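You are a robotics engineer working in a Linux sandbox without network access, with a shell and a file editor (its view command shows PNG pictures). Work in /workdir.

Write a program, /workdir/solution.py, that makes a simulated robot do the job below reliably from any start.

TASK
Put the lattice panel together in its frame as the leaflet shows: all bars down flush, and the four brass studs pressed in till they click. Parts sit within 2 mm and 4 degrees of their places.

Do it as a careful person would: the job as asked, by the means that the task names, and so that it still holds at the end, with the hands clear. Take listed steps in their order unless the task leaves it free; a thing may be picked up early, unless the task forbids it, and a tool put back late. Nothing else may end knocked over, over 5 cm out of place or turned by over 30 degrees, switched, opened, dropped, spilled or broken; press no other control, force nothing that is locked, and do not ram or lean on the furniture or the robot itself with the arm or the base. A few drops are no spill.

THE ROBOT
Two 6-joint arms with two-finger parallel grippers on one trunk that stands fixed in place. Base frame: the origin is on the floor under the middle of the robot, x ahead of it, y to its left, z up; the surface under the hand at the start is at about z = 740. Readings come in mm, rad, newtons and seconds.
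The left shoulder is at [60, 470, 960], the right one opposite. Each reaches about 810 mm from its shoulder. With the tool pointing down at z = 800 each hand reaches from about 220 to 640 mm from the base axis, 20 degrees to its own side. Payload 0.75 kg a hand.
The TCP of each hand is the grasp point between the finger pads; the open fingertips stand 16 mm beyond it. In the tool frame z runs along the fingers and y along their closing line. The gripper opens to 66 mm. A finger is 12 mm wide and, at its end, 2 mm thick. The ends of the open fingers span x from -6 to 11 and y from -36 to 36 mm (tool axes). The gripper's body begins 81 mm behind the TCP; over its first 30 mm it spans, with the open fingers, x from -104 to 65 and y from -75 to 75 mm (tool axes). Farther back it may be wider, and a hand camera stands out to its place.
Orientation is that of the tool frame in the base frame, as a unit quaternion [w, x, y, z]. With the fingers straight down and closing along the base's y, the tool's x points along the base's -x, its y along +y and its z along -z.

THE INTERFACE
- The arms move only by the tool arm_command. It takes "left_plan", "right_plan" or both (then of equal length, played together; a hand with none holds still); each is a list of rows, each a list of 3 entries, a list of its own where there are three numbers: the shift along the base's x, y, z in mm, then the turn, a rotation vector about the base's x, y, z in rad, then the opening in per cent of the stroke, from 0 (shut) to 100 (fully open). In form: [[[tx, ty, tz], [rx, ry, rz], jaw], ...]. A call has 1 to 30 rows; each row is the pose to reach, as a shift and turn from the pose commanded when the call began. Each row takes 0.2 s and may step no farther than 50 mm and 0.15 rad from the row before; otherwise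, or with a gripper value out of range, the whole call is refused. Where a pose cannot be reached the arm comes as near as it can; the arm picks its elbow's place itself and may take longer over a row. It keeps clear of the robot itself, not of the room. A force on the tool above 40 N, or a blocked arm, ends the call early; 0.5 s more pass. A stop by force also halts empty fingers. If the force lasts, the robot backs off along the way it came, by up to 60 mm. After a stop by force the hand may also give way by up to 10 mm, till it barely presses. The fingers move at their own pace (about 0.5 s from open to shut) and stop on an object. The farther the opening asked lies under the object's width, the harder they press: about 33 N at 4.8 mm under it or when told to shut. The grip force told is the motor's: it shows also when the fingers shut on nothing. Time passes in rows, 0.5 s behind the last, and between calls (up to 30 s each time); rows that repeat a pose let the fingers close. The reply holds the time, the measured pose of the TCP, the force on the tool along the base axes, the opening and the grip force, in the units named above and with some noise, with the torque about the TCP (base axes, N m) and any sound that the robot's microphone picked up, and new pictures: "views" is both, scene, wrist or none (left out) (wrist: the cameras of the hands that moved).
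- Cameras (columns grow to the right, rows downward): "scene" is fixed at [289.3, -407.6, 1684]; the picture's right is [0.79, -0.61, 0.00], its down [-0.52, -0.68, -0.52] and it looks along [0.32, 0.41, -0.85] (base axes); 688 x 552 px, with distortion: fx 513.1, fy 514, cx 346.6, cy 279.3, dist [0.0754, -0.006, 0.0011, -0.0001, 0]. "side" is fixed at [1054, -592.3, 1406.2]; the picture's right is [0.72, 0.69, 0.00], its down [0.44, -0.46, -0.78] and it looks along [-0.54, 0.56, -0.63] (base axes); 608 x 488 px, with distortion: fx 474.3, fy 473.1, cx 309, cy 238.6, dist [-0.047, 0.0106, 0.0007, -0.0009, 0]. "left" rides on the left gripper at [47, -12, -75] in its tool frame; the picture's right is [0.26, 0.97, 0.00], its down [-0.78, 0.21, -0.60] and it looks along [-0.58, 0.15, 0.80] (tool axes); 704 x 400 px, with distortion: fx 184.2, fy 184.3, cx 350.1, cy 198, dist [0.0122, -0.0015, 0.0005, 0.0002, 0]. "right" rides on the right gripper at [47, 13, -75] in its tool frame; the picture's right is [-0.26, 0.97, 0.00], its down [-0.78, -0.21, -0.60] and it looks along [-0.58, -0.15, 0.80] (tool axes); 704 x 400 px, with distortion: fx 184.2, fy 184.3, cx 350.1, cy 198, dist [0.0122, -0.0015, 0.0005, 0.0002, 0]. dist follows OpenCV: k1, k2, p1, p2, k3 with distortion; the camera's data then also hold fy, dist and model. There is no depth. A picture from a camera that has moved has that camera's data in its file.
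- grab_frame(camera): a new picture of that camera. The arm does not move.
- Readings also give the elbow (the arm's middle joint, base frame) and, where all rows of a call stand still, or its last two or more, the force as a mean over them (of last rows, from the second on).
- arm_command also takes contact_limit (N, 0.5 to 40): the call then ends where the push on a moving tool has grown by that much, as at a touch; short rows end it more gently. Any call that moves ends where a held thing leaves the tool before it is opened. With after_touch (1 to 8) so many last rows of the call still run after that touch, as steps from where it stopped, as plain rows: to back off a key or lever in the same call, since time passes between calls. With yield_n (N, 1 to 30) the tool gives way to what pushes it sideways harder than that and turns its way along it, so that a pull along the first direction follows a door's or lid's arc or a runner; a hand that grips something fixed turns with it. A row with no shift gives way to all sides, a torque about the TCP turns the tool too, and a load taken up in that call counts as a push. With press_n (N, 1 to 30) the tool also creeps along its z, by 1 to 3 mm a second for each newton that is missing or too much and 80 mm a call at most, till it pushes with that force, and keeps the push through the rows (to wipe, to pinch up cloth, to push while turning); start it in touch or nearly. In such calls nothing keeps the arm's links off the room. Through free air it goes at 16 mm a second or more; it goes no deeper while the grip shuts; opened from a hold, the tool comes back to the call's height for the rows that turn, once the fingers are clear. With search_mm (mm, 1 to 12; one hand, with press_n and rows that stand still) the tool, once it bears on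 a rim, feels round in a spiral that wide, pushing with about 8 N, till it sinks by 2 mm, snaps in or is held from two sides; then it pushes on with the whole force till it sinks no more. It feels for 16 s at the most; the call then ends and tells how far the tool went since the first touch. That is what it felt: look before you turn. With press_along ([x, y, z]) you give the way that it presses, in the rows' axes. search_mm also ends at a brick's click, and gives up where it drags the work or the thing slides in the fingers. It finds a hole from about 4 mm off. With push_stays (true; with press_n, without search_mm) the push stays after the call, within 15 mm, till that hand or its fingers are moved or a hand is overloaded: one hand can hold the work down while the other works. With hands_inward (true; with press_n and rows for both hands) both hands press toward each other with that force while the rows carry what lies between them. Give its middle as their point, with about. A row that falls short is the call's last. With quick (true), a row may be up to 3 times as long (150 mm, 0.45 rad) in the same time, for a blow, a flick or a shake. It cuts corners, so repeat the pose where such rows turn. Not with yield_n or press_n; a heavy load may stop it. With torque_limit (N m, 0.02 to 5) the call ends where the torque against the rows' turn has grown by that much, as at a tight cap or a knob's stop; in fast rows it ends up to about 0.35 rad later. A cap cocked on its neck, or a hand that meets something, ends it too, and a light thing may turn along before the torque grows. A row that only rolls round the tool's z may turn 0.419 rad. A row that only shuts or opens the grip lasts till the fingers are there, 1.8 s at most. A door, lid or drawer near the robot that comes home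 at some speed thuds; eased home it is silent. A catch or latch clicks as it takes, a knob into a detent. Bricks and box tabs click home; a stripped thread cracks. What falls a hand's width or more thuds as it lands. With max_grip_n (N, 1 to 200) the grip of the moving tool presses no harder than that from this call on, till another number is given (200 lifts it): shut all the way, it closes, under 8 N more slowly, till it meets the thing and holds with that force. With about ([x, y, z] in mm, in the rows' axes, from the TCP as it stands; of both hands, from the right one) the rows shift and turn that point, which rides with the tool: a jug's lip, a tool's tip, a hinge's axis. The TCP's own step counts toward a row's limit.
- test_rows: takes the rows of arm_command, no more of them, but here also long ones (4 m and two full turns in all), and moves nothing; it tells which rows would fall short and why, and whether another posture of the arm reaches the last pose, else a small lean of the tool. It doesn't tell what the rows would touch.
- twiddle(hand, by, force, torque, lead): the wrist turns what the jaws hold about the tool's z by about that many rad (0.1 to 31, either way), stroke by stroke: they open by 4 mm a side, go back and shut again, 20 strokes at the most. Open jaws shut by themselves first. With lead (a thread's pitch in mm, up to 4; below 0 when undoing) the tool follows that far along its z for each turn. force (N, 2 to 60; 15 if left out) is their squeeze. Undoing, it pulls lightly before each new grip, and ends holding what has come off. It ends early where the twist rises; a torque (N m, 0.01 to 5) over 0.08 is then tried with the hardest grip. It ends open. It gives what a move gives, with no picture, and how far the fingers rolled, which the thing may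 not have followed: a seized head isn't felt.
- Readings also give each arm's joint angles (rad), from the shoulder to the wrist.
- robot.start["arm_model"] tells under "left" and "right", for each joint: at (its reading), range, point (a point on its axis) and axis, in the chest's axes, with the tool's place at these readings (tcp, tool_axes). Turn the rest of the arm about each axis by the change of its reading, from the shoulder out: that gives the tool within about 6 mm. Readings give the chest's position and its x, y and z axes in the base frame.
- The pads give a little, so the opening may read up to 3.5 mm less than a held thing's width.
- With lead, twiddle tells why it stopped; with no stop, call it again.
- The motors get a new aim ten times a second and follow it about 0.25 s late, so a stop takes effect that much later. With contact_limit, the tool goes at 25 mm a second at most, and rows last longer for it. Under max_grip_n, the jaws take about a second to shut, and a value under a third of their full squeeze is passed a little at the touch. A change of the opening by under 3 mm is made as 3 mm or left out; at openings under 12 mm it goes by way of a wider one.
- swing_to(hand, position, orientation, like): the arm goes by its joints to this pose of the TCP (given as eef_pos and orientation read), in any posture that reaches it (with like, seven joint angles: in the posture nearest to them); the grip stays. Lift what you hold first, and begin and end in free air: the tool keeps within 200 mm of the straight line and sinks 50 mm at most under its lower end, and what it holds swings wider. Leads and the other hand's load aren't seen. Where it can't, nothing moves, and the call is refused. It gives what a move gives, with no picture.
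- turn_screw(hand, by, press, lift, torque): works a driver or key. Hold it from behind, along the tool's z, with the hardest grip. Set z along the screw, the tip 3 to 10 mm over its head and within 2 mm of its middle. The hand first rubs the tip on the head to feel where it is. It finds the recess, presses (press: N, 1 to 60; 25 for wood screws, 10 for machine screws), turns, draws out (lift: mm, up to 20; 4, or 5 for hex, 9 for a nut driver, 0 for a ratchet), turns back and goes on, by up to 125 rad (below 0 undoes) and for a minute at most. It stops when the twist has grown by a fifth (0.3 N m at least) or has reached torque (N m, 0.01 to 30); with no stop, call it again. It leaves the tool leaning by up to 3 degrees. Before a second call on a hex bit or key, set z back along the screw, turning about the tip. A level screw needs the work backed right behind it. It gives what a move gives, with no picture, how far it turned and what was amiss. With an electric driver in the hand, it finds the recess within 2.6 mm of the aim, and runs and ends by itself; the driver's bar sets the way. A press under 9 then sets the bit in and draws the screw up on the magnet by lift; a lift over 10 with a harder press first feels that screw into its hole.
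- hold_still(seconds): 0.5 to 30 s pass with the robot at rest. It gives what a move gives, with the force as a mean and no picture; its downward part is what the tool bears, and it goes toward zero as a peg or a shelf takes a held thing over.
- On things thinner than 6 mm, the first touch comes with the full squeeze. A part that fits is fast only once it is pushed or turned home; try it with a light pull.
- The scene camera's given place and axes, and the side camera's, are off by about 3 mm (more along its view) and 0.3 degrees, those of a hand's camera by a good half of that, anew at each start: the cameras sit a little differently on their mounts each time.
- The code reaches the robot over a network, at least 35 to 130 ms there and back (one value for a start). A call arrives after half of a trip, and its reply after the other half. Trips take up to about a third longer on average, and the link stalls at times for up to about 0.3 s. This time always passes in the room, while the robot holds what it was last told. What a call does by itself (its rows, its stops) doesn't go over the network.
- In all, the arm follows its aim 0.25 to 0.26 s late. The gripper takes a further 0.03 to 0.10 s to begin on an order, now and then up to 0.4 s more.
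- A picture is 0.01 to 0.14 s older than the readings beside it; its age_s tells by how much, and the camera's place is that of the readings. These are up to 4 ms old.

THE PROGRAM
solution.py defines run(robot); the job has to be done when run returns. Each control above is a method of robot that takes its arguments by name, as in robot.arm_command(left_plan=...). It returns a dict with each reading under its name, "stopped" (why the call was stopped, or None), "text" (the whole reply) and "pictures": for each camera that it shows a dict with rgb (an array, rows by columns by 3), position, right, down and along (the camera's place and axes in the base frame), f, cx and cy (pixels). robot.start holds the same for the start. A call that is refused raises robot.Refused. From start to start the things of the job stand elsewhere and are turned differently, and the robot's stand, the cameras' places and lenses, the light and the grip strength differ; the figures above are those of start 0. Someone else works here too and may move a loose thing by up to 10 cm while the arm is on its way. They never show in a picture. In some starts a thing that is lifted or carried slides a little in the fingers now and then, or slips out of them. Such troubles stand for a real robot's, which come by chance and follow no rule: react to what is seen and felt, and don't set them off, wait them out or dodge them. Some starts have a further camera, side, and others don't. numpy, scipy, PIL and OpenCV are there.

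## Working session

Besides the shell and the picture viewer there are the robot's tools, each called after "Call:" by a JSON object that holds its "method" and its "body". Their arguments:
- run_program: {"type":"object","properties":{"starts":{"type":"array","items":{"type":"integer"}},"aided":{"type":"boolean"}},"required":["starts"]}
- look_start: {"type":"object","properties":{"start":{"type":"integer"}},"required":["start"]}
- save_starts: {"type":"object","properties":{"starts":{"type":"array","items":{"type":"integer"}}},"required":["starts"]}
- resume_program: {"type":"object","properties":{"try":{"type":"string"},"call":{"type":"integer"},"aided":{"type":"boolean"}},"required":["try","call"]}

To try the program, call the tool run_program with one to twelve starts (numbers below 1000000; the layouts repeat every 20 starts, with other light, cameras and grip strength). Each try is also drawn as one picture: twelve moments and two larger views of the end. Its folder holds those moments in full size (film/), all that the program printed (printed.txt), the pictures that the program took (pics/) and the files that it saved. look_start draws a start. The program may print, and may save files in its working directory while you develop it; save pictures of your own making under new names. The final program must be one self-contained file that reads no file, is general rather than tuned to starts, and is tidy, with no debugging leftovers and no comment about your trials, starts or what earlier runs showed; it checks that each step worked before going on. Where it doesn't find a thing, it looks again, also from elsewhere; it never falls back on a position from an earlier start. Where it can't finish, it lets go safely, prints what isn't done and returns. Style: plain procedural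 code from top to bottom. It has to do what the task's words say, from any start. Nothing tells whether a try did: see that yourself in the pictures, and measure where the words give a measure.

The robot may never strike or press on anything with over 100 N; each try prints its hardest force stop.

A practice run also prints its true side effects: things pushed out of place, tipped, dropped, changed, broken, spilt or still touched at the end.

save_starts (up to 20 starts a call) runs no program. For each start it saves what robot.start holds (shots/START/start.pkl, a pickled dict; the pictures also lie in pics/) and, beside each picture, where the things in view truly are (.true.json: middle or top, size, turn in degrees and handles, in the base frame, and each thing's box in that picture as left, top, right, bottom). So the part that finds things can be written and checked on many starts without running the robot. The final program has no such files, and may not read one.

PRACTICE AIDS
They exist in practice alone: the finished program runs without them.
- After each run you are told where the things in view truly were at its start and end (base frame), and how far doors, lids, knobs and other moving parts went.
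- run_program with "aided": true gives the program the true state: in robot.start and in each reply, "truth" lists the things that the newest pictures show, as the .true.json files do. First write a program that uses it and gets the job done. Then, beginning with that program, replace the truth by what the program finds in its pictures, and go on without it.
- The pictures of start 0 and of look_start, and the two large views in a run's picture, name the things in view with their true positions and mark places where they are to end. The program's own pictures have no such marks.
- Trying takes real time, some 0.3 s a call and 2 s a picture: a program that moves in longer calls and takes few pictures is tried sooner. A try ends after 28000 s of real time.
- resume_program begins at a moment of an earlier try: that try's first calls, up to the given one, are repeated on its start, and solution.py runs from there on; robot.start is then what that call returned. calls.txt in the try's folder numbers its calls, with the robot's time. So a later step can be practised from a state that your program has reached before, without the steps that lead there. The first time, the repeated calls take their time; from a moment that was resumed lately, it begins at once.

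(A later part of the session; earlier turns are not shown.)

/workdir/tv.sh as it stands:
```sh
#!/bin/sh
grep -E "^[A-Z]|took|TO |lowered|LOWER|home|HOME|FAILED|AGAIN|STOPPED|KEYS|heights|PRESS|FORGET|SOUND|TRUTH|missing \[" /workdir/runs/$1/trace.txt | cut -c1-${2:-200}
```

Call:
{"method": "run_program", "body": {"starts": [116,117,118,119,120,121,122,123,124,125,126,127]}}

```text
start 116: the program ran to its end; ended at 1062 s after 586 calls; force stops 0; side effects: none; picture: runs/027_start116/film.png
truly, at the start (base frame, mm): long teak bar middle [635.0, -175.0, 752.0], turned 3.0 degrees; long teak bar middle [523.0, -215.0, 752.0], turned 1.0 degrees; long teak bar middle [593.0, -277.0, 752.0], turned -3.0 degrees; long teak bar middle [612.0, -325.0, 752.0], turned 3.0 degrees; short ash bar middle [435.0, 372.0, 752.0], turned -89.0 degrees; short ash bar middle [521.0, 426.0, 752.0], turned -93.0 degrees; short ash bar middle [564.0, 344.0, 752.0], turned -90.0 degrees; short ash bar middle [612.0, 359.0, 752.0], turned -92.0 degrees; short ash bar middle [660.0, 391.0, 752.0], turned -85.0 degrees; short ash bar middle [702.0, 385.0, 752.0], turned -88.0 degrees; brass stud middle [509.0, -380.0, 758.0], turned -90.0 degrees; brass stud middle [561.0, -380.0, 758.0], turned -90.0 degrees; brass stud middle [613.0, -380.0, 758.0], turned -90.0 degrees; brass stud middle [665.0, -380.0, 758.0], turned -90.0 degrees; tool tray middle [395.0, -700.0, 757.0], turned -90.0 degrees; pocket level middle [467.0, -700.0, 760.0], turned -87.0 degrees
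truly, at the end (base frame, mm): long teak bar middle [509.0, 40.0, 752.0], turned 90.0 degrees; long teak bar middle [551.0, 40.0, 752.0], turned 90.0 degrees; long teak bar middle [635.0, 40.0, 752.0], turned 90.0 degrees; long teak bar middle [593.0, 40.0, 752.0], turned 90.0 degrees; short ash bar middle [573.0, 145.0, 752.0], turned 180.0 degrees; short ash bar middle [572.0, 103.0, 752.0], turned 180.0 degrees; short ash bar middle [572.0, 61.0, 752.0], turned 0.0 degrees; short ash bar middle [572.0, 19.0, 752.0], turned 0.0 degrees; short ash bar middle [572.0, -23.0, 752.0], turned 180.0 degrees; short ash bar middle [572.0, -65.0, 752.0], turned 180.0 degrees; brass stud middle [460.0, -113.0, 764.0], turned -15.0 degrees; brass stud middle [682.0, -113.0, 764.0], turned -15.0 degrees; brass stud middle [684.0, 193.0, 764.0], turned 0.0 degrees; brass stud middle [462.0, 193.0, 764.0], turned 13.0 degrees; tool tray middle [395.0, -700.0, 757.0], turned -90.0 degrees; pocket level middle [467.0, -700.0, 760.0], turned -87.0 degrees
Done: all bars are flush and the four studs have clicked.

start 117: the program ran to its end; ended at 1188 s after 692 calls; force stops 0; side effects: none; picture: runs/027_start117/film.png
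truly, at the start (base frame, mm): long teak bar middle [612.0, -182.0, 752.0], turned 1.0 degrees; long teak bar middle [519.0, -221.0, 752.0], turned -3.0 degrees; long teak bar middle [575.0, -266.0, 752.0], turned -1.0 degrees; long teak bar middle [569.0, -316.0, 752.0], turned 3.0 degrees; short ash bar middle [394.0, 284.0, 752.0], turned -102.0 degrees; short ash bar middle [506.0, 419.0, 752.0], turned -92.0 degrees; short ash bar middle [559.0, 368.0, 752.0], turned -90.0 degrees; short ash bar middle [601.0, 343.0, 752.0], turned -94.0 degrees; short ash bar middle [668.0, 376.0, 752.0], turned -92.0 degrees; short ash bar middle [762.0, 394.0, 752.0], turned -109.0 degrees; brass stud middle [509.0, -380.0, 758.0], turned -90.0 degrees; brass stud middle [561.0, -380.0, 758.0], turned -90.0 degrees; brass stud middle [613.0, -380.0, 758.0], turned -90.0 degrees; brass stud middle [665.0, -380.0, 758.0], turned -90.0 degrees; lattice frame middle [572.0, 40.0, 752.0], turned -90.0 degrees
truly, at the end (base frame, mm): long teak bar middle [509.0, 40.0, 752.0], turned 90.0 degrees; long teak bar middle [551.0, 40.0, 752.0], turned 90.0 degrees; long teak bar middle [635.0, 40.0, 752.0], turned 90.0 degrees; long teak bar middle [593.0, 40.0, 752.0], turned 90.0 degrees; short ash bar middle [572.0, 145.0, 752.0], turned 180.0 degrees; short ash bar middle [572.0, 103.0, 752.0], turned 0.0 degrees; short ash bar middle [572.0, 61.0, 752.0], turned 0.0 degrees; short ash bar middle [572.0, 19.0, 752.0], turned 0.0 degrees; short ash bar middle [572.0, -23.0, 752.0], turned 180.0 degrees; short ash bar middle [572.0, -65.0, 752.0], turned 0.0 degrees; brass stud middle [460.0, -112.0, 764.0], turned -14.0 degrees; brass stud middle [684.0, 193.0, 764.0],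 turned -75.0 degrees; brass stud middle [462.0, 194.0, 764.0], turned 0.0 degrees; brass stud middle [682.0, -113.0, 764.0], turned -105.0 degrees; tool tray middle [395.0, -700.0, 757.0], turned -90.0 degrees
Done: all bars are flush and the four studs have clicked.

start 118: the program ran to its end; ended at 1009 s after 564 calls; force stops 0; side effects: none; picture: runs/027_start118/film.png
truly, at the start (base frame, mm): long teak bar middle [613.0, -182.0, 752.0], turned -1.0 degrees; long teak bar middle [588.0, -228.0, 752.0], turned -3.0 degrees; long teak bar middle [591.0, -269.0, 752.0], turned -2.0 degrees; long teak bar middle [594.0, -326.0, 752.0], turned -5.0 degrees; short ash bar middle [381.0, 286.0, 752.0], turned -92.0 degrees; short ash bar middle [474.0, 357.0, 752.0], turned -97.0 degrees; short ash bar middle [534.0, 382.0, 752.0], turned -82.0 degrees; short ash bar middle [592.0, 338.0, 752.0], turned -96.0 degrees; short ash bar middle [638.0, 369.0, 752.0], turned -92.0 degrees; short ash bar middle [737.0, 386.0, 752.0], turned -61.0 degrees; brass stud middle [509.0, -380.0, 758.0], turned -90.0 degrees; brass stud middle [561.0, -380.0, 758.0], turned -90.0 degrees; brass stud middle [613.0, -380.0, 758.0], turned -90.0 degrees; brass stud middle [665.0, -380.0, 758.0], turned -90.0 degrees; lattice frame middle [572.0, 40.0, 752.0], turned -90.0 degrees
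truly, at the end (base frame, mm): long teak bar middle [509.0, 40.0, 752.0], turned 90.0 degrees; long teak bar middle [635.0, 40.0, 752.0], turned 90.0 degrees; long teak bar middle [593.0, 40.0, 752.0], turned 90.0 degrees; long teak bar middle [551.0, 40.0, 752.0], turned 90.0 degrees; short ash bar middle [572.0, 103.0, 752.0], turned 0.0 degrees; short ash bar middle [572.0, 145.0, 752.0], turned 0.0 degrees; short ash bar middle [572.0, 61.0, 752.0], turned 0.0 degrees; short ash bar middle [572.0, 19.0, 752.0], turned 0.0 degrees; short ash bar middle [572.0, -23.0, 752.0], turned 180.0 degrees; short ash bar middle [572.0, -65.0, 752.0], turned 180.0 degrees; brass stud middle [462.0, -113.0, 764.0], turned -30.0 degrees; brass stud middle [684.0, 193.0, 764.0], turned -48.0 degrees; brass stud middle [462.0, 193.0, 764.0], turned -104.0 degrees; brass stud middle [684.0, -113.0, 764.0], turned -30.0 degrees; tool tray middle [395.0, -700.0, 757.0], turned -90.0 degrees; pocket level middle [467.0, -700.0, 760.0], turned -87.0 degrees
Done: all bars are flush and the four studs have clicked.

start 119: the program ran to its end; ended at 617 s after 234 calls; force stops 0; side effects: none; picture: runs/027_start119/film.png
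truly, at the start (base frame, mm): long teak bar middle [685.0, -189.0, 752.0], turned -1.0 degrees; long teak bar middle [609.0, -239.0, 752.0], turned -1.0 degrees; long teak bar middle [600.0, -273.0, 752.0], turned 1.0 degrees; long teak bar middle [583.0, -320.0, 752.0], turned -4.0 degrees; short ash bar middle [362.0, 331.0, 752.0], turned -112.0 degrees; short ash bar middle [458.0, 388.0, 752.0], turned -87.0 degrees; short ash bar middle [541.0, 359.0, 752.0], turned -70.0 degrees; short ash bar middle [614.0, 388.0, 752.0], turned -89.0 degrees; short ash bar middle [654.0, 360.0, 752.0], turned -93.0 degrees; short ash bar middle [707.0, 373.0, 752.0], turned -92.0 degrees; brass stud middle [509.0, -380.0, 758.0], turned -90.0 degrees; brass stud middle [561.0, -380.0, 758.0], turned -90.0 degrees; brass stud middle [613.0, -380.0, 758.0], turned -90.0 degrees; brass stud middle [665.0, -380.0, 758.0], turned -90.0 degrees; lattice frame middle [572.0, 40.0, 752.0], turned -90.0 degrees
truly, at the end (base frame, mm): long teak bar middle [508.0, 41.0, 752.0], turned 90.0 degrees; long teak bar middle [609.0, -239.0, 752.0], turned -1.0 degrees; long teak bar middle [393.0, -60.0, 752.0], turned 90.0 degrees; long teak bar middle [550.0, 41.0, 752.0], turned 90.0 degrees; short ash bar middle [362.0, 331.0, 752.0], turned -112.0 degrees; short ash bar middle [458.0, 388.0, 752.0], turned -87.0 degrees; short ash bar middle [541.0, 359.0, 752.0], turned -70.0 degrees; short ash bar middle [614.0, 388.0, 752.0], turned -89.0 degrees; short ash bar middle [654.0, 360.0, 752.0], turned -93.0 degrees; short ash bar middle [707.0, 373.0, 752.0], turned -92.0 degrees; brass stud middle [509.0, -380.0, 758.0], turned -90.0 degrees; brass stud middle [561.0, -380.0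, 758.0], turned -90.0 degrees; brass stud middle [613.0, -380.0, 758.0], turned -90.0 degrees; brass stud middle [665.0, -380.0, 758.0], turned -90.0 degrees; tool tray middle [395.0, -700.0, 757.0], turned -90.0 degrees; pocket level middle [467.0, -700.0, 760.0], turned -87.0 degrees
Not done: 2 long bars, 6 short bars and 4 studs are not home.

start 120: the program ran to its end; ended at 1070 s after 523 calls; force stops 3, the hardest at 40 N; side effects: none; picture: runs/027_start120/film.png
truly, at the start (base frame, mm): long teak bar middle [702.0, -189.0, 752.0], turned 3.0 degrees; long teak bar middle [606.0, -230.0, 752.0], turned -1.0 degrees; long teak bar middle [622.0, -280.0, 752.0], turned -2.0 degrees; long teak bar middle [629.0, -328.0, 752.0], turned -4.0 degrees; short ash bar middle [369.0, 285.0, 752.0], turned -75.0 degrees; short ash bar middle [491.0, 403.0, 752.0], turned -85.0 degrees; short ash bar middle [563.0, 361.0, 752.0], turned -95.0 degrees; short ash bar middle [612.0, 410.0, 752.0], turned -93.0 degrees; short ash bar middle [656.0, 396.0, 752.0], turned -91.0 degrees; short ash bar middle [692.0, 386.0, 752.0], turned -90.0 degrees; brass stud middle [509.0, -380.0, 758.0], turned -90.0 degrees; brass stud middle [561.0, -380.0, 758.0], turned -90.0 degrees; brass stud middle [613.0, -380.0, 758.0], turned -90.0 degrees; brass stud middle [665.0, -380.0, 758.0], turned -90.0 degrees; lattice frame middle [572.0, 40.0, 752.0], turned -90.0 degrees
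truly, at the end (base frame, mm): long teak bar middle [508.0, 40.0, 752.0], turned 90.0 degrees; long teak bar middle [551.0, 40.0, 752.0], turned 90.0 degrees; long teak bar middle [394.0, -59.0, 752.0], turned 90.0 degrees; long teak bar middle [593.0, 40.0, 752.0], turned 90.0 degrees; short ash bar middle [369.0, 285.0, 752.0], turned -75.0 degrees; short ash bar middle [490.0, 403.0, 752.0], turned -84.0 degrees; short ash bar middle [563.0, 361.0, 752.0], turned -95.0 degrees; short ash bar middle [611.0, 410.0, 752.0], turned -93.0 degrees; short ash bar middle [656.0, 396.0, 752.0], turned -91.0 degrees; short ash bar middle [679.0, 388.0, 752.0], turned -88.0 degrees; brass stud middle [509.0, -380.0, 758.0], turned -90.0 degrees; brass stud middle [561.0, -380.0, 758.0], turned -90.0 degrees; brass stud middle [613.0, -380.0, 758.0], turned -90.0 degrees; brass stud middle [665.0, -380.0, 758.0], turned -90.0 degrees; tool tray middle [395.0, -700.0, 757.0], turned -90.0 degrees; pocket level middle [467.0, -700.0, 760.0], turned -87.0 degrees
Not done: 2 long bars, 6 short bars and 4 studs are not home.

start 121: the program ran to its end; ended at 968 s after 541 calls; force stops 0; side effects: none; picture: runs/027_start121/film.png
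truly, at the start (base frame, mm): long teak bar middle [537.0, -182.0, 752.0], turned -2.0 degrees; long teak bar middle [616.0, -230.0, 752.0], turned -4.0 degrees; long teak bar middle [568.0, -280.0, 752.0], turned -3.0 degrees; long teak bar middle [611.0, -327.0, 752.0], turned 3.0 degrees; short ash bar middle [385.0, 338.0, 752.0], turned -121.0 degrees; short ash bar middle [513.0, 415.0, 752.0], turned -84.0 degrees; short ash bar middle [573.0, 403.0, 752.0], turned -89.0 degrees; short ash bar middle [610.0, 363.0, 752.0], turned -91.0 degrees; short ash bar middle [647.0, 366.0, 752.0], turned -88.0 degrees; short ash bar middle [710.0, 386.0, 752.0], turned -103.0 degrees; brass stud middle [509.0, -380.0, 758.0], turned -90.0 degrees; brass stud middle [561.0, -380.0, 758.0], turned -90.0 degrees; brass stud middle [613.0, -380.0, 758.0], turned -90.0 degrees; brass stud middle [665.0, -380.0, 758.0], turned -90.0 degrees; lattice frame middle [572.0, 40.0, 752.0], turned -90.0 degrees
truly, at the end (base frame, mm): long teak bar middle [550.0, 40.0, 752.0], turned 90.0 degrees; long teak bar middle [509.0, 40.0, 752.0], turned 90.0 degrees; long teak bar middle [634.0, 40.0, 752.0], turned 90.0 degrees; long teak bar middle [592.0, 40.0, 752.0], turned 90.0 degrees; short ash bar middle [572.0, 103.0, 752.0], turned 180.0 degrees; short ash bar middle [572.0, 61.0, 752.0], turned 0.0 degrees; short ash bar middle [571.0, 19.0, 752.0], turned 0.0 degrees; short ash bar middle [572.0, 145.0, 752.0], turned 0.0 degrees; short ash bar middle [571.0, -23.0, 752.0], turned 180.0 degrees; short ash bar middle [571.0, -65.0, 752.0], turned 0.0 degrees; brass stud middle [460.0, -113.0, 764.0], turned -16.0 degrees; brass stud middle [461.0, 193.0, 764.0],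 turned 45.0 degrees; brass stud middle [683.0, 193.0, 764.0], turned 3.0 degrees; brass stud middle [682.0, -113.0, 764.0], turned -29.0 degrees; tool tray middle [395.0, -700.0, 757.0], turned -90.0 degrees
Done: all bars are flush and the four studs have clicked.

start 122: the program ran to its end; ended at 1031 s after 593 calls; force stops 0; side effects: none; picture: runs/027_start122/film.png
truly, at the start (base frame, mm): long teak bar middle [605.0, -189.0, 752.0], turned -1.0 degrees; long teak bar middle [550.0, -237.0, 752.0], turned 0.0 degrees; long teak bar middle [612.0, -274.0, 752.0], turned 0.0 degrees; long teak bar middle [629.0, -329.0, 752.0], turned -2.0 degrees; short ash bar middle [437.0, 404.0, 752.0], turned -115.0 degrees; short ash bar middle [523.0, 422.0, 752.0], turned -94.0 degrees; short ash bar middle [564.0, 364.0, 752.0], turned -90.0 degrees; short ash bar middle [606.0, 379.0, 752.0], turned -97.0 degrees; short ash bar middle [664.0, 355.0, 752.0], turned -87.0 degrees; short ash bar middle [702.0, 376.0, 752.0], turned -89.0 degrees; brass stud middle [509.0, -380.0, 758.0], turned -90.0 degrees; brass stud middle [561.0, -380.0, 758.0], turned -90.0 degrees; brass stud middle [613.0, -380.0, 758.0], turned -90.0 degrees; brass stud middle [665.0, -380.0, 758.0], turned -90.0 degrees; tool tray middle [395.0, -700.0, 757.0], turned -90.0 degrees; pocket level middle [467.0, -700.0, 760.0], turned -87.0 degrees
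truly, at the end (base frame, mm): long teak bar middle [635.0, 40.0, 752.0], turned 90.0 degrees; long teak bar middle [551.0, 40.0, 752.0], turned 90.0 degrees; long teak bar middle [509.0, 40.0, 752.0], turned 90.0 degrees; long teak bar middle [593.0, 40.0, 752.0], turned 90.0 degrees; short ash bar middle [572.0, 61.0, 752.0], turned 180.0 degrees; short ash bar middle [573.0, 145.0, 752.0], turned 180.0 degrees; short ash bar middle [572.0, 19.0, 752.0], turned 0.0 degrees; short ash bar middle [573.0, 103.0, 752.0], turned 0.0 degrees; short ash bar middle [572.0, -23.0, 752.0], turned 180.0 degrees; short ash bar middle [572.0, -65.0, 752.0], turned 180.0 degrees; brass stud middle [461.0, -113.0, 764.0], turned -14.0 degrees; brass stud middle [683.0, -113.0, 764.0], turned -15.0 degrees; brass stud middle [462.0, 193.0, 764.0], turned 12.0 degrees; brass stud middle [684.0, 193.0, 764.0], turned 15.0 degrees; tool tray middle [395.0, -700.0, 757.0], turned -90.0 degrees; pocket level middle [467.0, -700.0, 760.0], turned -87.0 degrees
Done: all bars are flush and the four studs have clicked.

start 123: the program ran to its end; ended at 758 s after 315 calls; force stops 0; side effects: none; picture: runs/027_start123/film.png
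truly, at the start (base frame, mm): long teak bar middle [604.0, -181.0, 752.0], turned -3.0 degrees; long teak bar middle [585.0, -221.0, 752.0], turned 1.0 degrees; long teak bar middle [586.0, -265.0, 752.0], turned 0.0 degrees; long teak bar middle [620.0, -320.0, 752.0], turned 3.0 degrees; short ash bar middle [448.0, 380.0, 752.0], turned -77.0 degrees; short ash bar middle [533.0, 420.0, 752.0], turned -89.0 degrees; short ash bar middle [576.0, 347.0, 752.0], turned -91.0 degrees; short ash bar middle [612.0, 369.0, 752.0], turned -90.0 degrees; short ash bar middle [649.0, 353.0, 752.0], turned -93.0 degrees; short ash bar middle [702.0, 376.0, 752.0], turned -89.0 degrees; brass stud middle [509.0, -380.0, 758.0], turned -90.0 degrees; brass stud middle [561.0, -380.0, 758.0], turned -90.0 degrees; brass stud middle [613.0, -380.0, 758.0], turned -90.0 degrees; brass stud middle [665.0, -380.0, 758.0], turned -90.0 degrees; tool tray middle [395.0, -700.0, 757.0], turned -90.0 degrees; pocket level middle [467.0, -700.0, 760.0], turned -87.0 degrees
truly, at the end (base frame, mm): long teak bar middle [508.0, 39.0, 752.0], turned 90.0 degrees; long teak bar middle [550.0, 39.0, 752.0], turned 90.0 degrees; long teak bar middle [489.0, -42.0, 771.0], turned 87.0 degrees; long teak bar middle [592.0, 39.0, 752.0], turned 90.0 degrees; short ash bar middle [448.0, 380.0, 752.0], turned -77.0 degrees; short ash bar middle [533.0, 420.0, 752.0], turned -89.0 degrees; short ash bar middle [576.0, 347.0, 752.0], turned -91.0 degrees; short ash bar middle [612.0, 369.0, 752.0], turned -90.0 degrees; short ash bar middle [649.0, 353.0, 752.0], turned -93.0 degrees; short ash bar middle [702.0, 376.0, 752.0], turned -89.0 degrees; brass stud middle [509.0, -380.0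, 758.0], turned -90.0 degrees; brass stud middle [561.0, -380.0, 758.0], turned -90.0 degrees; brass stud middle [613.0, -380.0, 758.0], turned -90.0 degrees; brass stud middle [665.0, -380.0, 758.0], turned -90.0 degrees; tool tray middle [395.0, -700.0, 757.0], turned -90.0 degrees; pocket level middle [467.0, -700.0, 760.0], turned -87.0 degrees
Not done: 1 long bars, 6 short bars and 4 studs are not home.

start 124: the program ran to its end; ended at 993 s after 570 calls; force stops 0; side effects: none; picture: runs/027_start124/film.png
truly, at the start (base frame, mm): long teak bar middle [611.0, -187.0, 752.0], turned 2.0 degrees; long teak bar middle [582.0, -228.0, 752.0], turned 0.0 degrees; long teak bar middle [624.0, -277.0, 752.0], turned -1.0 degrees; long teak bar middle [595.0, -322.0, 752.0], turned -2.0 degrees; short ash bar middle [427.0, 373.0, 752.0], turned -80.0 degrees; short ash bar middle [491.0, 385.0, 752.0], turned -91.0 degrees; short ash bar middle [554.0, 401.0, 752.0], turned -82.0 degrees; short ash bar middle [619.0, 363.0, 752.0], turned -91.0 degrees; short ash bar middle [656.0, 364.0, 752.0], turned -91.0 degrees; short ash bar middle [726.0, 386.0, 752.0], turned -81.0 degrees; brass stud middle [509.0, -380.0, 758.0], turned -90.0 degrees; brass stud middle [561.0, -380.0, 758.0], turned -90.0 degrees; brass stud middle [613.0, -380.0, 758.0], turned -90.0 degrees; brass stud middle [665.0, -380.0, 758.0], turned -90.0 degrees; lattice frame middle [572.0, 40.0, 752.0], turned -90.0 degrees
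truly, at the end (base frame, mm): long teak bar middle [509.0, 40.0, 752.0], turned 90.0 degrees; long teak bar middle [635.0, 40.0, 752.0], turned 90.0 degrees; long teak bar middle [593.0, 40.0, 752.0], turned 90.0 degrees; long teak bar middle [551.0, 40.0, 752.0], turned 90.0 degrees; short ash bar middle [571.0, 145.0, 752.0], turned -180.0 degrees; short ash bar middle [571.0, 103.0, 752.0], turned -180.0 degrees; short ash bar middle [572.0, 61.0, 752.0], turned 0.0 degrees; short ash bar middle [572.0, 19.0, 752.0], turned 0.0 degrees; short ash bar middle [572.0, -23.0, 752.0], turned -180.0 degrees; short ash bar middle [572.0, -65.0, 752.0], turned -180.0 degrees; brass stud middle [461.0, -113.0, 764.0], turned -90.0 degrees; brass stud middle [683.0, 193.0, 764.0], turned -58.0 degrees; brass stud middle [461.0, 193.0, 764.0], turned 16.0 degrees; brass stud middle [683.0, -113.0, 764.0], turned -27.0 degrees; tool tray middle [395.0, -700.0, 757.0], turned -90.0 degrees; pocket level middle [467.0, -700.0, 760.0], turned -87.0 degrees
Done: all bars are flush and the four studs have clicked.

start 125: the program ran to its end; ended at 992 s after 568 calls; force stops 0; side effects: none; picture: runs/027_start125/film.png
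truly, at the start (base frame, mm): long teak bar middle [577.0, -180.0, 752.0], turned 1.0 degrees; long teak bar middle [590.0, -223.0, 752.0], turned -1.0 degrees; long teak bar middle [477.0, -272.0, 752.0], turned -4.0 degrees; long teak bar middle [648.0, -321.0, 752.0], turned 2.0 degrees; short ash bar middle [363.0, 343.0, 752.0], turned -65.0 degrees; short ash bar middle [488.0, 355.0, 752.0], turned -97.0 degrees; short ash bar middle [546.0, 381.0, 752.0], turned -96.0 degrees; short ash bar middle [623.0, 415.0, 752.0], turned -89.0 degrees; short ash bar middle [656.0, 364.0, 752.0], turned -91.0 degrees; short ash bar middle [709.0, 424.0, 752.0], turned -89.0 degrees; brass stud middle [509.0, -380.0, 758.0], turned -90.0 degrees; brass stud middle [561.0, -380.0, 758.0], turned -90.0 degrees; brass stud middle [613.0, -380.0, 758.0], turned -90.0 degrees; brass stud middle [665.0, -380.0, 758.0], turned -90.0 degrees; lattice frame middle [572.0, 40.0, 752.0], turned -90.0 degrees
truly, at the end (base frame, mm): long teak bar middle [508.0, 40.0, 752.0], turned 90.0 degrees; long teak bar middle [634.0, 40.0, 752.0], turned 90.0 degrees; long teak bar middle [550.0, 40.0, 752.0], turned 90.0 degrees; long teak bar middle [592.0, 40.0, 752.0], turned 90.0 degrees; short ash bar middle [571.0, 145.0, 752.0], turned 0.0 degrees; short ash bar middle [571.0, 103.0, 752.0], turned 0.0 degrees; short ash bar middle [571.0, 19.0, 752.0], turned 0.0 degrees; short ash bar middle [571.0, 61.0, 752.0], turned 0.0 degrees; short ash bar middle [571.0, -23.0, 752.0], turned 180.0 degrees; short ash bar middle [571.0, -65.0, 752.0], turned 180.0 degrees; brass stud middle [460.0, -113.0, 764.0], turned -16.0 degrees; brass stud middle [682.0, -113.0, 764.0], turned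 -32.0 degrees; brass stud middle [461.0, 193.0, 764.0], turned -75.0 degrees; brass stud middle [683.0, 193.0, 764.0], turned 18.0 degrees; tool tray middle [395.0, -700.0, 757.0], turned -90.0 degrees
Done: all bars are flush and the four studs have clicked.

start 126: the program ran to its end; ended at 1043 s after 574 calls; force stops 0; side effects: none; picture: runs/027_start126/film.png
truly, at the start (base frame, mm): long teak bar middle [674.0, -183.0, 752.0], turned -5.0 degrees; long teak bar middle [632.0, -231.0, 752.0], turned 1.0 degrees; long teak bar middle [598.0, -269.0, 752.0], turned 0.0 degrees; long teak bar middle [568.0, -308.0, 752.0], turned -1.0 degrees; short ash bar middle [370.0, 310.0, 752.0], turned -112.0 degrees; short ash bar middle [477.0, 351.0, 752.0], turned -84.0 degrees; short ash bar middle [539.0, 332.0, 752.0], turned -96.0 degrees; short ash bar middle [589.0, 398.0, 752.0], turned -87.0 degrees; short ash bar middle [645.0, 354.0, 752.0], turned -89.0 degrees; short ash bar middle [686.0, 354.0, 752.0], turned -85.0 degrees; brass stud middle [509.0, -380.0, 758.0], turned -90.0 degrees; brass stud middle [561.0, -380.0, 758.0], turned -90.0 degrees; brass stud middle [613.0, -380.0, 758.0], turned -90.0 degrees; brass stud middle [665.0, -380.0, 758.0], turned -90.0 degrees; tool tray middle [395.0, -700.0, 757.0], turned -90.0 degrees; pocket level middle [467.0, -700.0, 760.0], turned -87.0 degrees
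truly, at the end (base frame, mm): long teak bar middle [509.0, 40.0, 752.0], turned 90.0 degrees; long teak bar middle [593.0, 40.0, 752.0], turned 90.0 degrees; long teak bar middle [551.0, 40.0, 752.0], turned 90.0 degrees; long teak bar middle [635.0, 39.0, 752.0], turned 90.0 degrees; short ash bar middle [572.0, 145.0, 752.0], turned 0.0 degrees; short ash bar middle [572.0, 61.0, 752.0], turned 0.0 degrees; short ash bar middle [572.0, 19.0, 752.0], turned 0.0 degrees; short ash bar middle [572.0, 103.0, 752.0], turned 0.0 degrees; short ash bar middle [572.0, -23.0, 752.0], turned 180.0 degrees; short ash bar middle [571.0, -65.0, 752.0], turned 180.0 degrees; brass stud middle [460.0, -113.0, 764.0], turned -24.0 degrees; brass stud middle [684.0, 192.0, 764.0], turned 0.0 degrees; brass stud middle [462.0, 193.0, 764.0], turned -90.0 degrees; brass stud middle [682.0, -114.0, 764.0], turned -122.0 degrees; tool tray middle [395.0, -700.0, 757.0], turned -90.0 degrees; pocket level middle [467.0, -700.0, 760.0], turned -87.0 degrees
Done: all bars are flush and the four studs have clicked.

start 127: the program ran to its end; ended at 999 s after 564 calls; force stops 0; side effects: none; picture: runs/027_start127/film.png
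truly, at the start (base frame, mm): long teak bar middle [638.0, -182.0, 752.0], turned 0.0 degrees; long teak bar middle [605.0, -237.0, 752.0], turned 2.0 degrees; long teak bar middle [625.0, -278.0, 752.0], turned 3.0 degrees; long teak bar middle [603.0, -325.0, 752.0], turned -3.0 degrees; short ash bar middle [368.0, 316.0, 752.0], turned -91.0 degrees; short ash bar middle [483.0, 405.0, 752.0], turned -81.0 degrees; short ash bar middle [576.0, 371.0, 752.0], turned -91.0 degrees; short ash bar middle [615.0, 356.0, 752.0], turned -86.0 degrees; short ash bar middle [659.0, 387.0, 752.0], turned -90.0 degrees; short ash bar middle [701.0, 405.0, 752.0], turned -92.0 degrees; brass stud middle [509.0, -380.0, 758.0], turned -90.0 degrees; brass stud middle [561.0, -380.0, 758.0], turned -90.0 degrees; brass stud middle [613.0, -380.0, 758.0], turned -90.0 degrees; brass stud middle [665.0, -380.0, 758.0], turned -90.0 degrees; lattice frame middle [572.0, 40.0, 752.0], turned -90.0 degrees
truly, at the end (base frame, mm): long teak bar middle [509.0, 40.0, 752.0], turned 90.0 degrees; long teak bar middle [551.0, 40.0, 752.0], turned 90.0 degrees; long teak bar middle [593.0, 40.0, 752.0], turned 90.0 degrees; long teak bar middle [635.0, 40.0, 752.0], turned 90.0 degrees; short ash bar middle [572.0, 145.0, 752.0], turned 0.0 degrees; short ash bar middle [572.0, 19.0, 752.0], turned 0.0 degrees; short ash bar middle [572.0, 61.0, 752.0], turned 180.0 degrees; short ash bar middle [572.0, 103.0, 752.0], turned 0.0 degrees; short ash bar middle [572.0, -23.0, 752.0], turned 180.0 degrees; short ash bar middle [572.0, -65.0, 752.0], turned 180.0 degrees; brass stud middle [461.0, -113.0, 764.0], turned -104.0 degrees; brass stud middle [683.0, -114.0, 764.0],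 turned -120.0 degrees; brass stud middle [684.0, 192.0, 764.0], turned 1.0 degrees; brass stud middle [462.0, 193.0, 764.0], turned -91.0 degrees; tool tray middle [395.0, -700.0, 757.0], turned -90.0 degrees; pocket level middle [467.0, -700.0, 760.0], turned -87.0 degrees
Done: all bars are flush and the four studs have clicked.
```

```bash
cd /workdir; ./tv.sh 027_start119 170 | head -120
```

```text
SURVEY call 2 - 5 missing [2, 0, 0] gone  new fr(570,45,-90) ho(584,-375,0) st(506,-375,0) st(558,-375,0) st(610,-375,0) st(662,-375,0) sh(705,379,88) sh(457,392,93) sh(5
LOOK ROUND 5
  missing [0, 0, 0]
SURVEY call 22 - 24 missing [2, 0, 0] gone lo(724,-186,-1) lo(598,-268,0) lo(607,-234,179) new lo(683,-184,-1)
TAKE call 24 t 69 long [ 683.1 -184.4  752. ] right k=-2 L=25 w=14 head -1 lean 25 roll 0 strain 0.1
  took True 13.1 
  TO [507.1  45.3] roll 0 head 90 lean 25 roll 0 True strain 0.1
  lowered True call 45
  heights [0.2 0.5]
  home
SURVEY call 47 - 49 missing [2, 0, 0] gone  new 
TAKE call 49 t 121 long [ 580.5 -315.2  752. ] right k=2 L=35 w=28 head -94 lean 35 roll 0 strain 0.5
  took True 26.3 
  TO [549.1  45.3] roll 0 head -0 lean 35 roll 0 True strain 0.2
  DIP AGAIN -0.024
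  lowered True call 77
  heights [ 0.4 -0. ]
  home
SURVEY call 79 - 81 missing [2, 0, 0] gone  new 
LOOK ROUND 81
  missing [0, 0, 0]
SURVEY call 94 - 96 missing [1, 0, 0] gone lo(607,-235,179) new 
TAKE call 96 t 237 long [ 598.  -268.6  752. ] right k=0 L=15 w=14 head 0 lean 15 roll 0 strain 0.0
  took True 13.3 
  TO [391.  -54.6] roll 0 head 90 lean 15 roll 0 False strain 0.1
  lowered True call 113
SURVEY call 113 - 115 missing [2, 0, 0] gone lo(391,-55,90) new 
LOOK ROUND 115
  missing [0, 0, 0]
SURVEY call 128 - 130 missing [2, 0, 0] gone lo(391,-55,90) lo(607,-235,179) new 
LOOK ROUND 130
  missing [0, 0, 0]
SURVEY call 143 - 145 missing [2, 0, 0] gone lo(391,-55,90) lo(607,-235,179) new 
LOOK ROUND 145
  missing [0, 0, 0]
SURVEY call 158 - 160 missing [2, 0, 0] gone lo(391,-55,90) lo(607,-235,179) new 
LOOK ROUND 160
  missing [0, 0, 0]
SURVEY call 173 - 175 missing [2, 0, 0] gone lo(391,-55,90) lo(607,-235,179) new 
LOOK ROUND 175
  missing [0, 0, 0]
SURVEY call 188 - 190 missing [2, 0, 0] gone lo(391,-55,90) lo(607,-235,179) new 
LOOK ROUND 190
  missing [0, 0, 0]
SURVEY call 203 - 205 missing [2, 0, 0] gone lo(391,-55,90) lo(607,-235,179) new 
LOOK ROUND 205
  missing [0, 0, 0]
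SURVEY call 218 - 220 missing [2, 0, 0] gone lo(391,-55,90) lo(607,-235,179) new 
LOOK ROUND 220
  missing [0, 0, 0]
END call 234 t 617 cpu 193
```

```bash
cd /workdir; ./tv.sh 027_start123 170 | tail -n +20 | head -100
```

```text
  took True 13.2 
  TO [392.2 -53.8] roll 0 head 90 lean 15 roll 0 False strain 0.1
  lowered True call 92
  survey 92 - 94 missing [0, 0, 0] gone  new 
TAKE call 94 t 189 long [392.2 -53.8 752. ] left k=1 L=35 w=28 head 0 lean 35 roll 0 strain 0.3
  took True 26.2 
  TO [592.   46.7] roll 0 head 0 lean 35 roll 0 True strain 0.9
  lowered True call 115
  heights [0.1 0.4]
  home
  survey 117 - 119 missing [0, 0, 0] gone  new 
TAKE call 119 t 239 long [ 586.6 -257.4  752. ] right k=0 L=15 w=14 head -0 lean 15 roll 0 strain 0.0
  took False 25.2 DOUBTED
SURVEY call 121 - 123 missing [0, 0, 0] gone lo(591,-229,-0) new lo(632,-231,-0)
TAKE call 123 t 248 long [ 632.3 -230.7  752. ] right k=0 L=20 w=14 head -0 lean 20 roll 0 strain 0.0
  took True 13.2 
  TO [392.2 -53.8] roll 0 head 90 lean 20 roll 0 False strain 0.1
  lowered True call 138
  survey 138 - 140 missing [0, 0, 0] gone  new 
TAKE call 140 t 282 long [392.2 -53.8 752. ] left k=2 L=40 w=28 head 0 lean 40 roll 0 strain 0.3
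  took True 26.2 
  TO [634.   46.8] roll 0 head 0 lean 40 roll 0 True strain 0.1
   STOPPED call 149 stopped in row 6 (left hand): the held thing left the tool; the commanded pose is now the measured one
  TRAVEL FAILED
  LOWER FAILED call 150 0.0
SET ASIDE
  FORGET lo(558,3,91)
SURVEY call 153 - 155 missing [1, 0, 0] gone  new 
LOOK ROUND 155
  missing [1, 0, 0]
SURVEY call 176 - 178 missing [1, 0, 0] gone  new 
LOOK ROUND 178
  missing [1, 0, 0]
SURVEY call 199 - 201 missing [1, 0, 0] gone  new 
LOOK ROUND 201
  missing [1, 0, 0]
SURVEY call 222 - 224 missing [1, 0, 0] gone  new 
LOOK ROUND 224
  missing [1, 0, 0]
SURVEY call 245 - 247 missing [1, 0, 0] gone  new 
LOOK ROUND 247
  missing [1, 0, 0]
SURVEY call 268 - 270 missing [1, 0, 0] gone  new 
LOOK ROUND 270
  missing [1, 0, 0]
SURVEY call 291 - 293 missing [1, 0, 0] gone  new 
LOOK ROUND 293
  missing [1, 0, 0]
END call 315 t 758 cpu 213
```

```bash
cd /workdir; ./tv.sh 027_start120 170 | tail -n +8 | head -130; ls runs/027_start119/pics/*scene.png | head -8
```

```text
  lowered True call 45
  heights [ 0.2 -0.2]
  home
SURVEY call 47 - 49 missing [0, 3, 0] gone sh(577,359,84) sh(705,382,90) sh(670,391,88) new 
TAKE call 49 t 101 long [ 615.7 -233.5  752. ] right k=-2 L=40 w=14 head -1 lean 40 roll 0 strain 1.6
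  took True 13.0 
  TO [562.   38.1] roll 0 head 90 lean 40 roll 0 True strain 1.2
  lowered True call 75
  heights [ 0.3 -0. ]
  home
SURVEY call 77 - 79 missing [0, 3, 0] gone  new 
TAKE call 79 t 159 long [ 637.7 -331.6  752. ] right k=0 L=15 w=14 head -5 lean 15 roll 0 strain 0.0
  took True 13.2 
  TO [403.3 -60.8] roll 0 head 90 lean 15 roll 0 False strain 0.1
  lowered True call 96
SURVEY call 96 - 98 missing [0, 3, 0] gone  new 
TAKE call 98 t 193 long [403.3 -60.8 752. ] left k=-1 L=35 w=28 head -0 lean 35 roll 0 strain 0.2
  took True 26.2 
  TO [604.   37.8] roll 0 head -0 lean 35 roll 0 True strain 0.3
  DIP AGAIN -0.024
  DIP AGAIN 0.028
  LOWER FAILED call 137 26.4
SET ASIDE
  TO [403.3 -60.8] roll 0 head -0 lean 35 roll 0 False strain 0.2
  lowered True call 146
SURVEY call 146 - 148 missing [0, 3, 0] gone  new 
TAKE call 148 t 299 long [403.3 -60.8 752. ] left k=-2 L=25 w=28 head -0 lean 25 roll 0 strain 0.2
  took True 26.2 
  TO [604.   37.8] roll 0 head -0 lean 25 roll 0 True strain 0.2
  DIP AGAIN -0.024
  DIP AGAIN 0.028
  LOWER FAILED call 184 26.4
SET ASIDE
  TO [403.3 -60.8] roll 0 head -0 lean 25 roll 0 False strain 0.2
  lowered True call 193
SURVEY call 193 - 195 missing [0, 3, 0] gone  new 
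TAKE call 195 t 398 long [403.3 -60.8 752. ] left k=-1 L=35 w=28 head -0 lean 35 roll 0 strain 0.2
  took True 26.2 
  TO [604.   37.8] roll 0 head -0 lean 35 roll 0 True strain 0.3
  DIP AGAIN -0.024
  DIP AGAIN 0.028
  LOWER FAILED call 232 26.4
SET ASIDE
  TO [403.3 -60.8] roll 0 head -0 lean 35 roll 0 False strain 0.2
  lowered True call 241
SURVEY call 241 - 243 missing [0, 3, 0] gone  new 
TAKE call 243 t 502 long [403.3 -60.8 752. ] left k=-2 L=30 w=28 head -0 lean 30 roll 0 strain 0.2
  took True 26.2 
  TO [604.   37.8] roll 0 head -0 lean 30 roll 0 True strain 0.1
  DIP AGAIN -0.024
  DIP AGAIN 0.028
  LOWER FAILED call 286 26.4
SET ASIDE
  TO [403.3 -60.8] roll 0 head -0 lean 30 roll 0 False strain 0.2
  lowered True call 295
SURVEY call 295 - 297 missing [0, 3, 0] gone  new 
TAKE call 297 t 612 long [403.3 -60.8 752. ] left k=-1 L=40 w=28 head -0 lean 40 roll 0 strain 0.3
  took True 26.2 
  TO [604.   37.8] roll 0 head -0 lean 40 roll 0 True strain 0.2
  DIP AGAIN -0.024
  DIP AGAIN 0.028
  LOWER FAILED call 336 26.4
SET ASIDE
  TO [403.3 -60.8] roll 0 head -0 lean 40 roll 0 False strain 0.2
  lowered True call 345
SURVEY call 345 - 347 missing [0, 3, 0] gone  new 
TAKE call 347 t 721 long [403.3 -60.8 752. ] left k=-2 L=25 w=28 head -0 lean 25 roll 0 strain 0.2
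  took True 26.2 
  TO [604.   37.8] roll 0 head -0 lean 25 roll 0 True strain 0.2
  DIP AGAIN -0.024
  DIP AGAIN 0.028
  LOWER FAILED call 385 26.4
SET ASIDE
  TO [403.3 -60.8] roll 0 head -0 lean 25 roll 0 False strain 0.2
  lowered True call 394
SURVEY call 394 - 396 missing [0, 3, 0] gone  new 
TAKE call 396 t 826 long [403.3 -60.8 752. ] left k=-2 L=40 w=14 head -90 lean 40 roll 0 strain 0.7
  took True 13.0 
  TO [604.   37.8] roll 0 head -90 lean 40 roll 0 True strain 2.2
  DIP AGAIN -0.024
   STOPPED call 426 stopped in row 5 (left hand): the force on the tool passed its limit at 40 N (the readings are from after the stop); the commanded pose is now the mea
  MOVE FAILED
  DIP AGAIN 0.028
  LOWER FAILED call 436 13.0
SET ASIDE
  TO [403.6 -10.8] roll 0 head -90 lean 40 roll 0 False strain 0.5
  lowered True call 445
SURVEY call 445 - 447 missing [0, 3, 0] gone  new 
TAKE call 447 t 926 long [403.6 -10.8 752. ] left k=-2 L=40 w=14 head -90 lean 40 roll 0 strain 0.6
  took True 13.0 
  TO [604.   37.8] roll 0 head -90 lean 40 roll 0 True strain 2.2
  DIP AGAIN -0.024
  DIP AGAIN 0.028
   STOPPED call 494 stopped in row 5 (left hand): the force on the tool passed its limit at 40 N (the readings are from after the stop); the commanded pose is now the mea
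  MOVE FAILED
  LOWER FAILED call 495 13.2
SET ASIDE
  TO [368.6 -10.5] roll 0 head -90 lean 40 roll 0 False strain 0.6
   STOPPED call 496 stopped in row 4 (left hand): the force on the tool passed its limit at 40 N (the readings are from after the stop); the commanded pose is now the mea
  MOVE FAILED
   STOPPED call 498 stopped in row 7 (left hand): the arm was blocked (hand on something outside); the commanded pose is now the measured one
  TRAVEL FAILED
  LOWER FAILED call 499 15.8
  FORGET lo(591,43,-83 ROLLED 1.0)
SURVEY call 503 - 505 missing [1, 4, 0] gone sh(625,408,87) new 
TAKE call 505 t 1032 long [ 630.8 -282.1  752. ] right k=0 L=15 w=14 head -2 lean 15 roll 0 strain 0.0
  took True 13.2 
  TO [403.3 -60.8] roll 0 head 90 lean 15 roll 0 False strain 0.1
  lowered True call 522
END call 523 t 1070 cpu 147
runs/027_start119/pics/000_scene.png
runs/027_start119/pics/006_scene.png
runs/027_start119/pics/032_scene.png
runs/027_start119/pics/064_scene.png
runs/027_start119/pics/103_scene.png
runs/027_start119/pics/121_scene.png
runs/027_start119/pics/142_scene.png
runs/027_start119/pics/159_scene.png
```

```bash
cd /workdir; python3 - <<'EOF'
import cv2,numpy as np,glob
f=sorted(glob.glob('runs/027_start123/pics/*scene.png'))[-1]
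ims=[cv2.imread(x) for x in ['runs/027_start119/pics/159_scene.png',sorted(glob.glob('runs/027_start120/pics/*scene.png'))[2],f]]
ims=[cv2.resize(i[60:460,80:680],None,fx=1.6,fy=1.6,interpolation=cv2.INTER_CUBIC) for i in ims]
cv2.imwrite('pics/a1.png',np.vstack([np.hstack(ims[:2]),np.hstack([ims[2],ims[2]*0])]))
EOF
head -60 runs/027_start120/trace.txt | cut -c1-220
```

```text
  refit m0.88/485
  refit m1.00/101
  refit m0.60/83
  refit m0.64/73
  refit m0.72/67
  refit m0.66/71
  refit m0.79/91
  refit m0.73/66
  refit m0.30/63
  refit m0.40/87
  refit m0.33/84
  refit m0.42/95
  refit m0.33/89
  refit m0.41/80
  refit m0.33/81
  refit m0.41/81
  refit m0.36/80
  refit m0.38/88
  refit m0.55/82
  refit m0.39/80
  refit m0.38/78
  refit m0.02/132
  refit m0.41/137
  refit m0.34/91
  refit m0.34/100
  refit m0.36/89
  refit m0.29/99
  refit m0.32/88
  refit m0.36/86
  refit m0.41/87
  refit m0.45/113
  refit m0.35/88
  refit m0.30/86
  refit m0.48/111
  refit m0.38/85
  refit m0.26/100
  refit m0.27/93
  refit m0.65/224
  refit m0.90/159
  refit m0.78/161
  refit m0.85/150
  refit m0.58/219
  refit m0.74/156
  refit m0.54/223
  refit m0.70/158
  refit m0.61/160
  refit m0.48/219
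  refit m0.53/161
  refit m0.70/148
  refit m0.66/165
  refit m0.66/151
  refit m0.48/154
  refit m0.33/165
  refit m0.40/156
  refit m0.45/157
  refit m0.32/161
  refit m0.31/165
  refit m0.47/144
  refit m0.41/153
  refit m0.41/146
```

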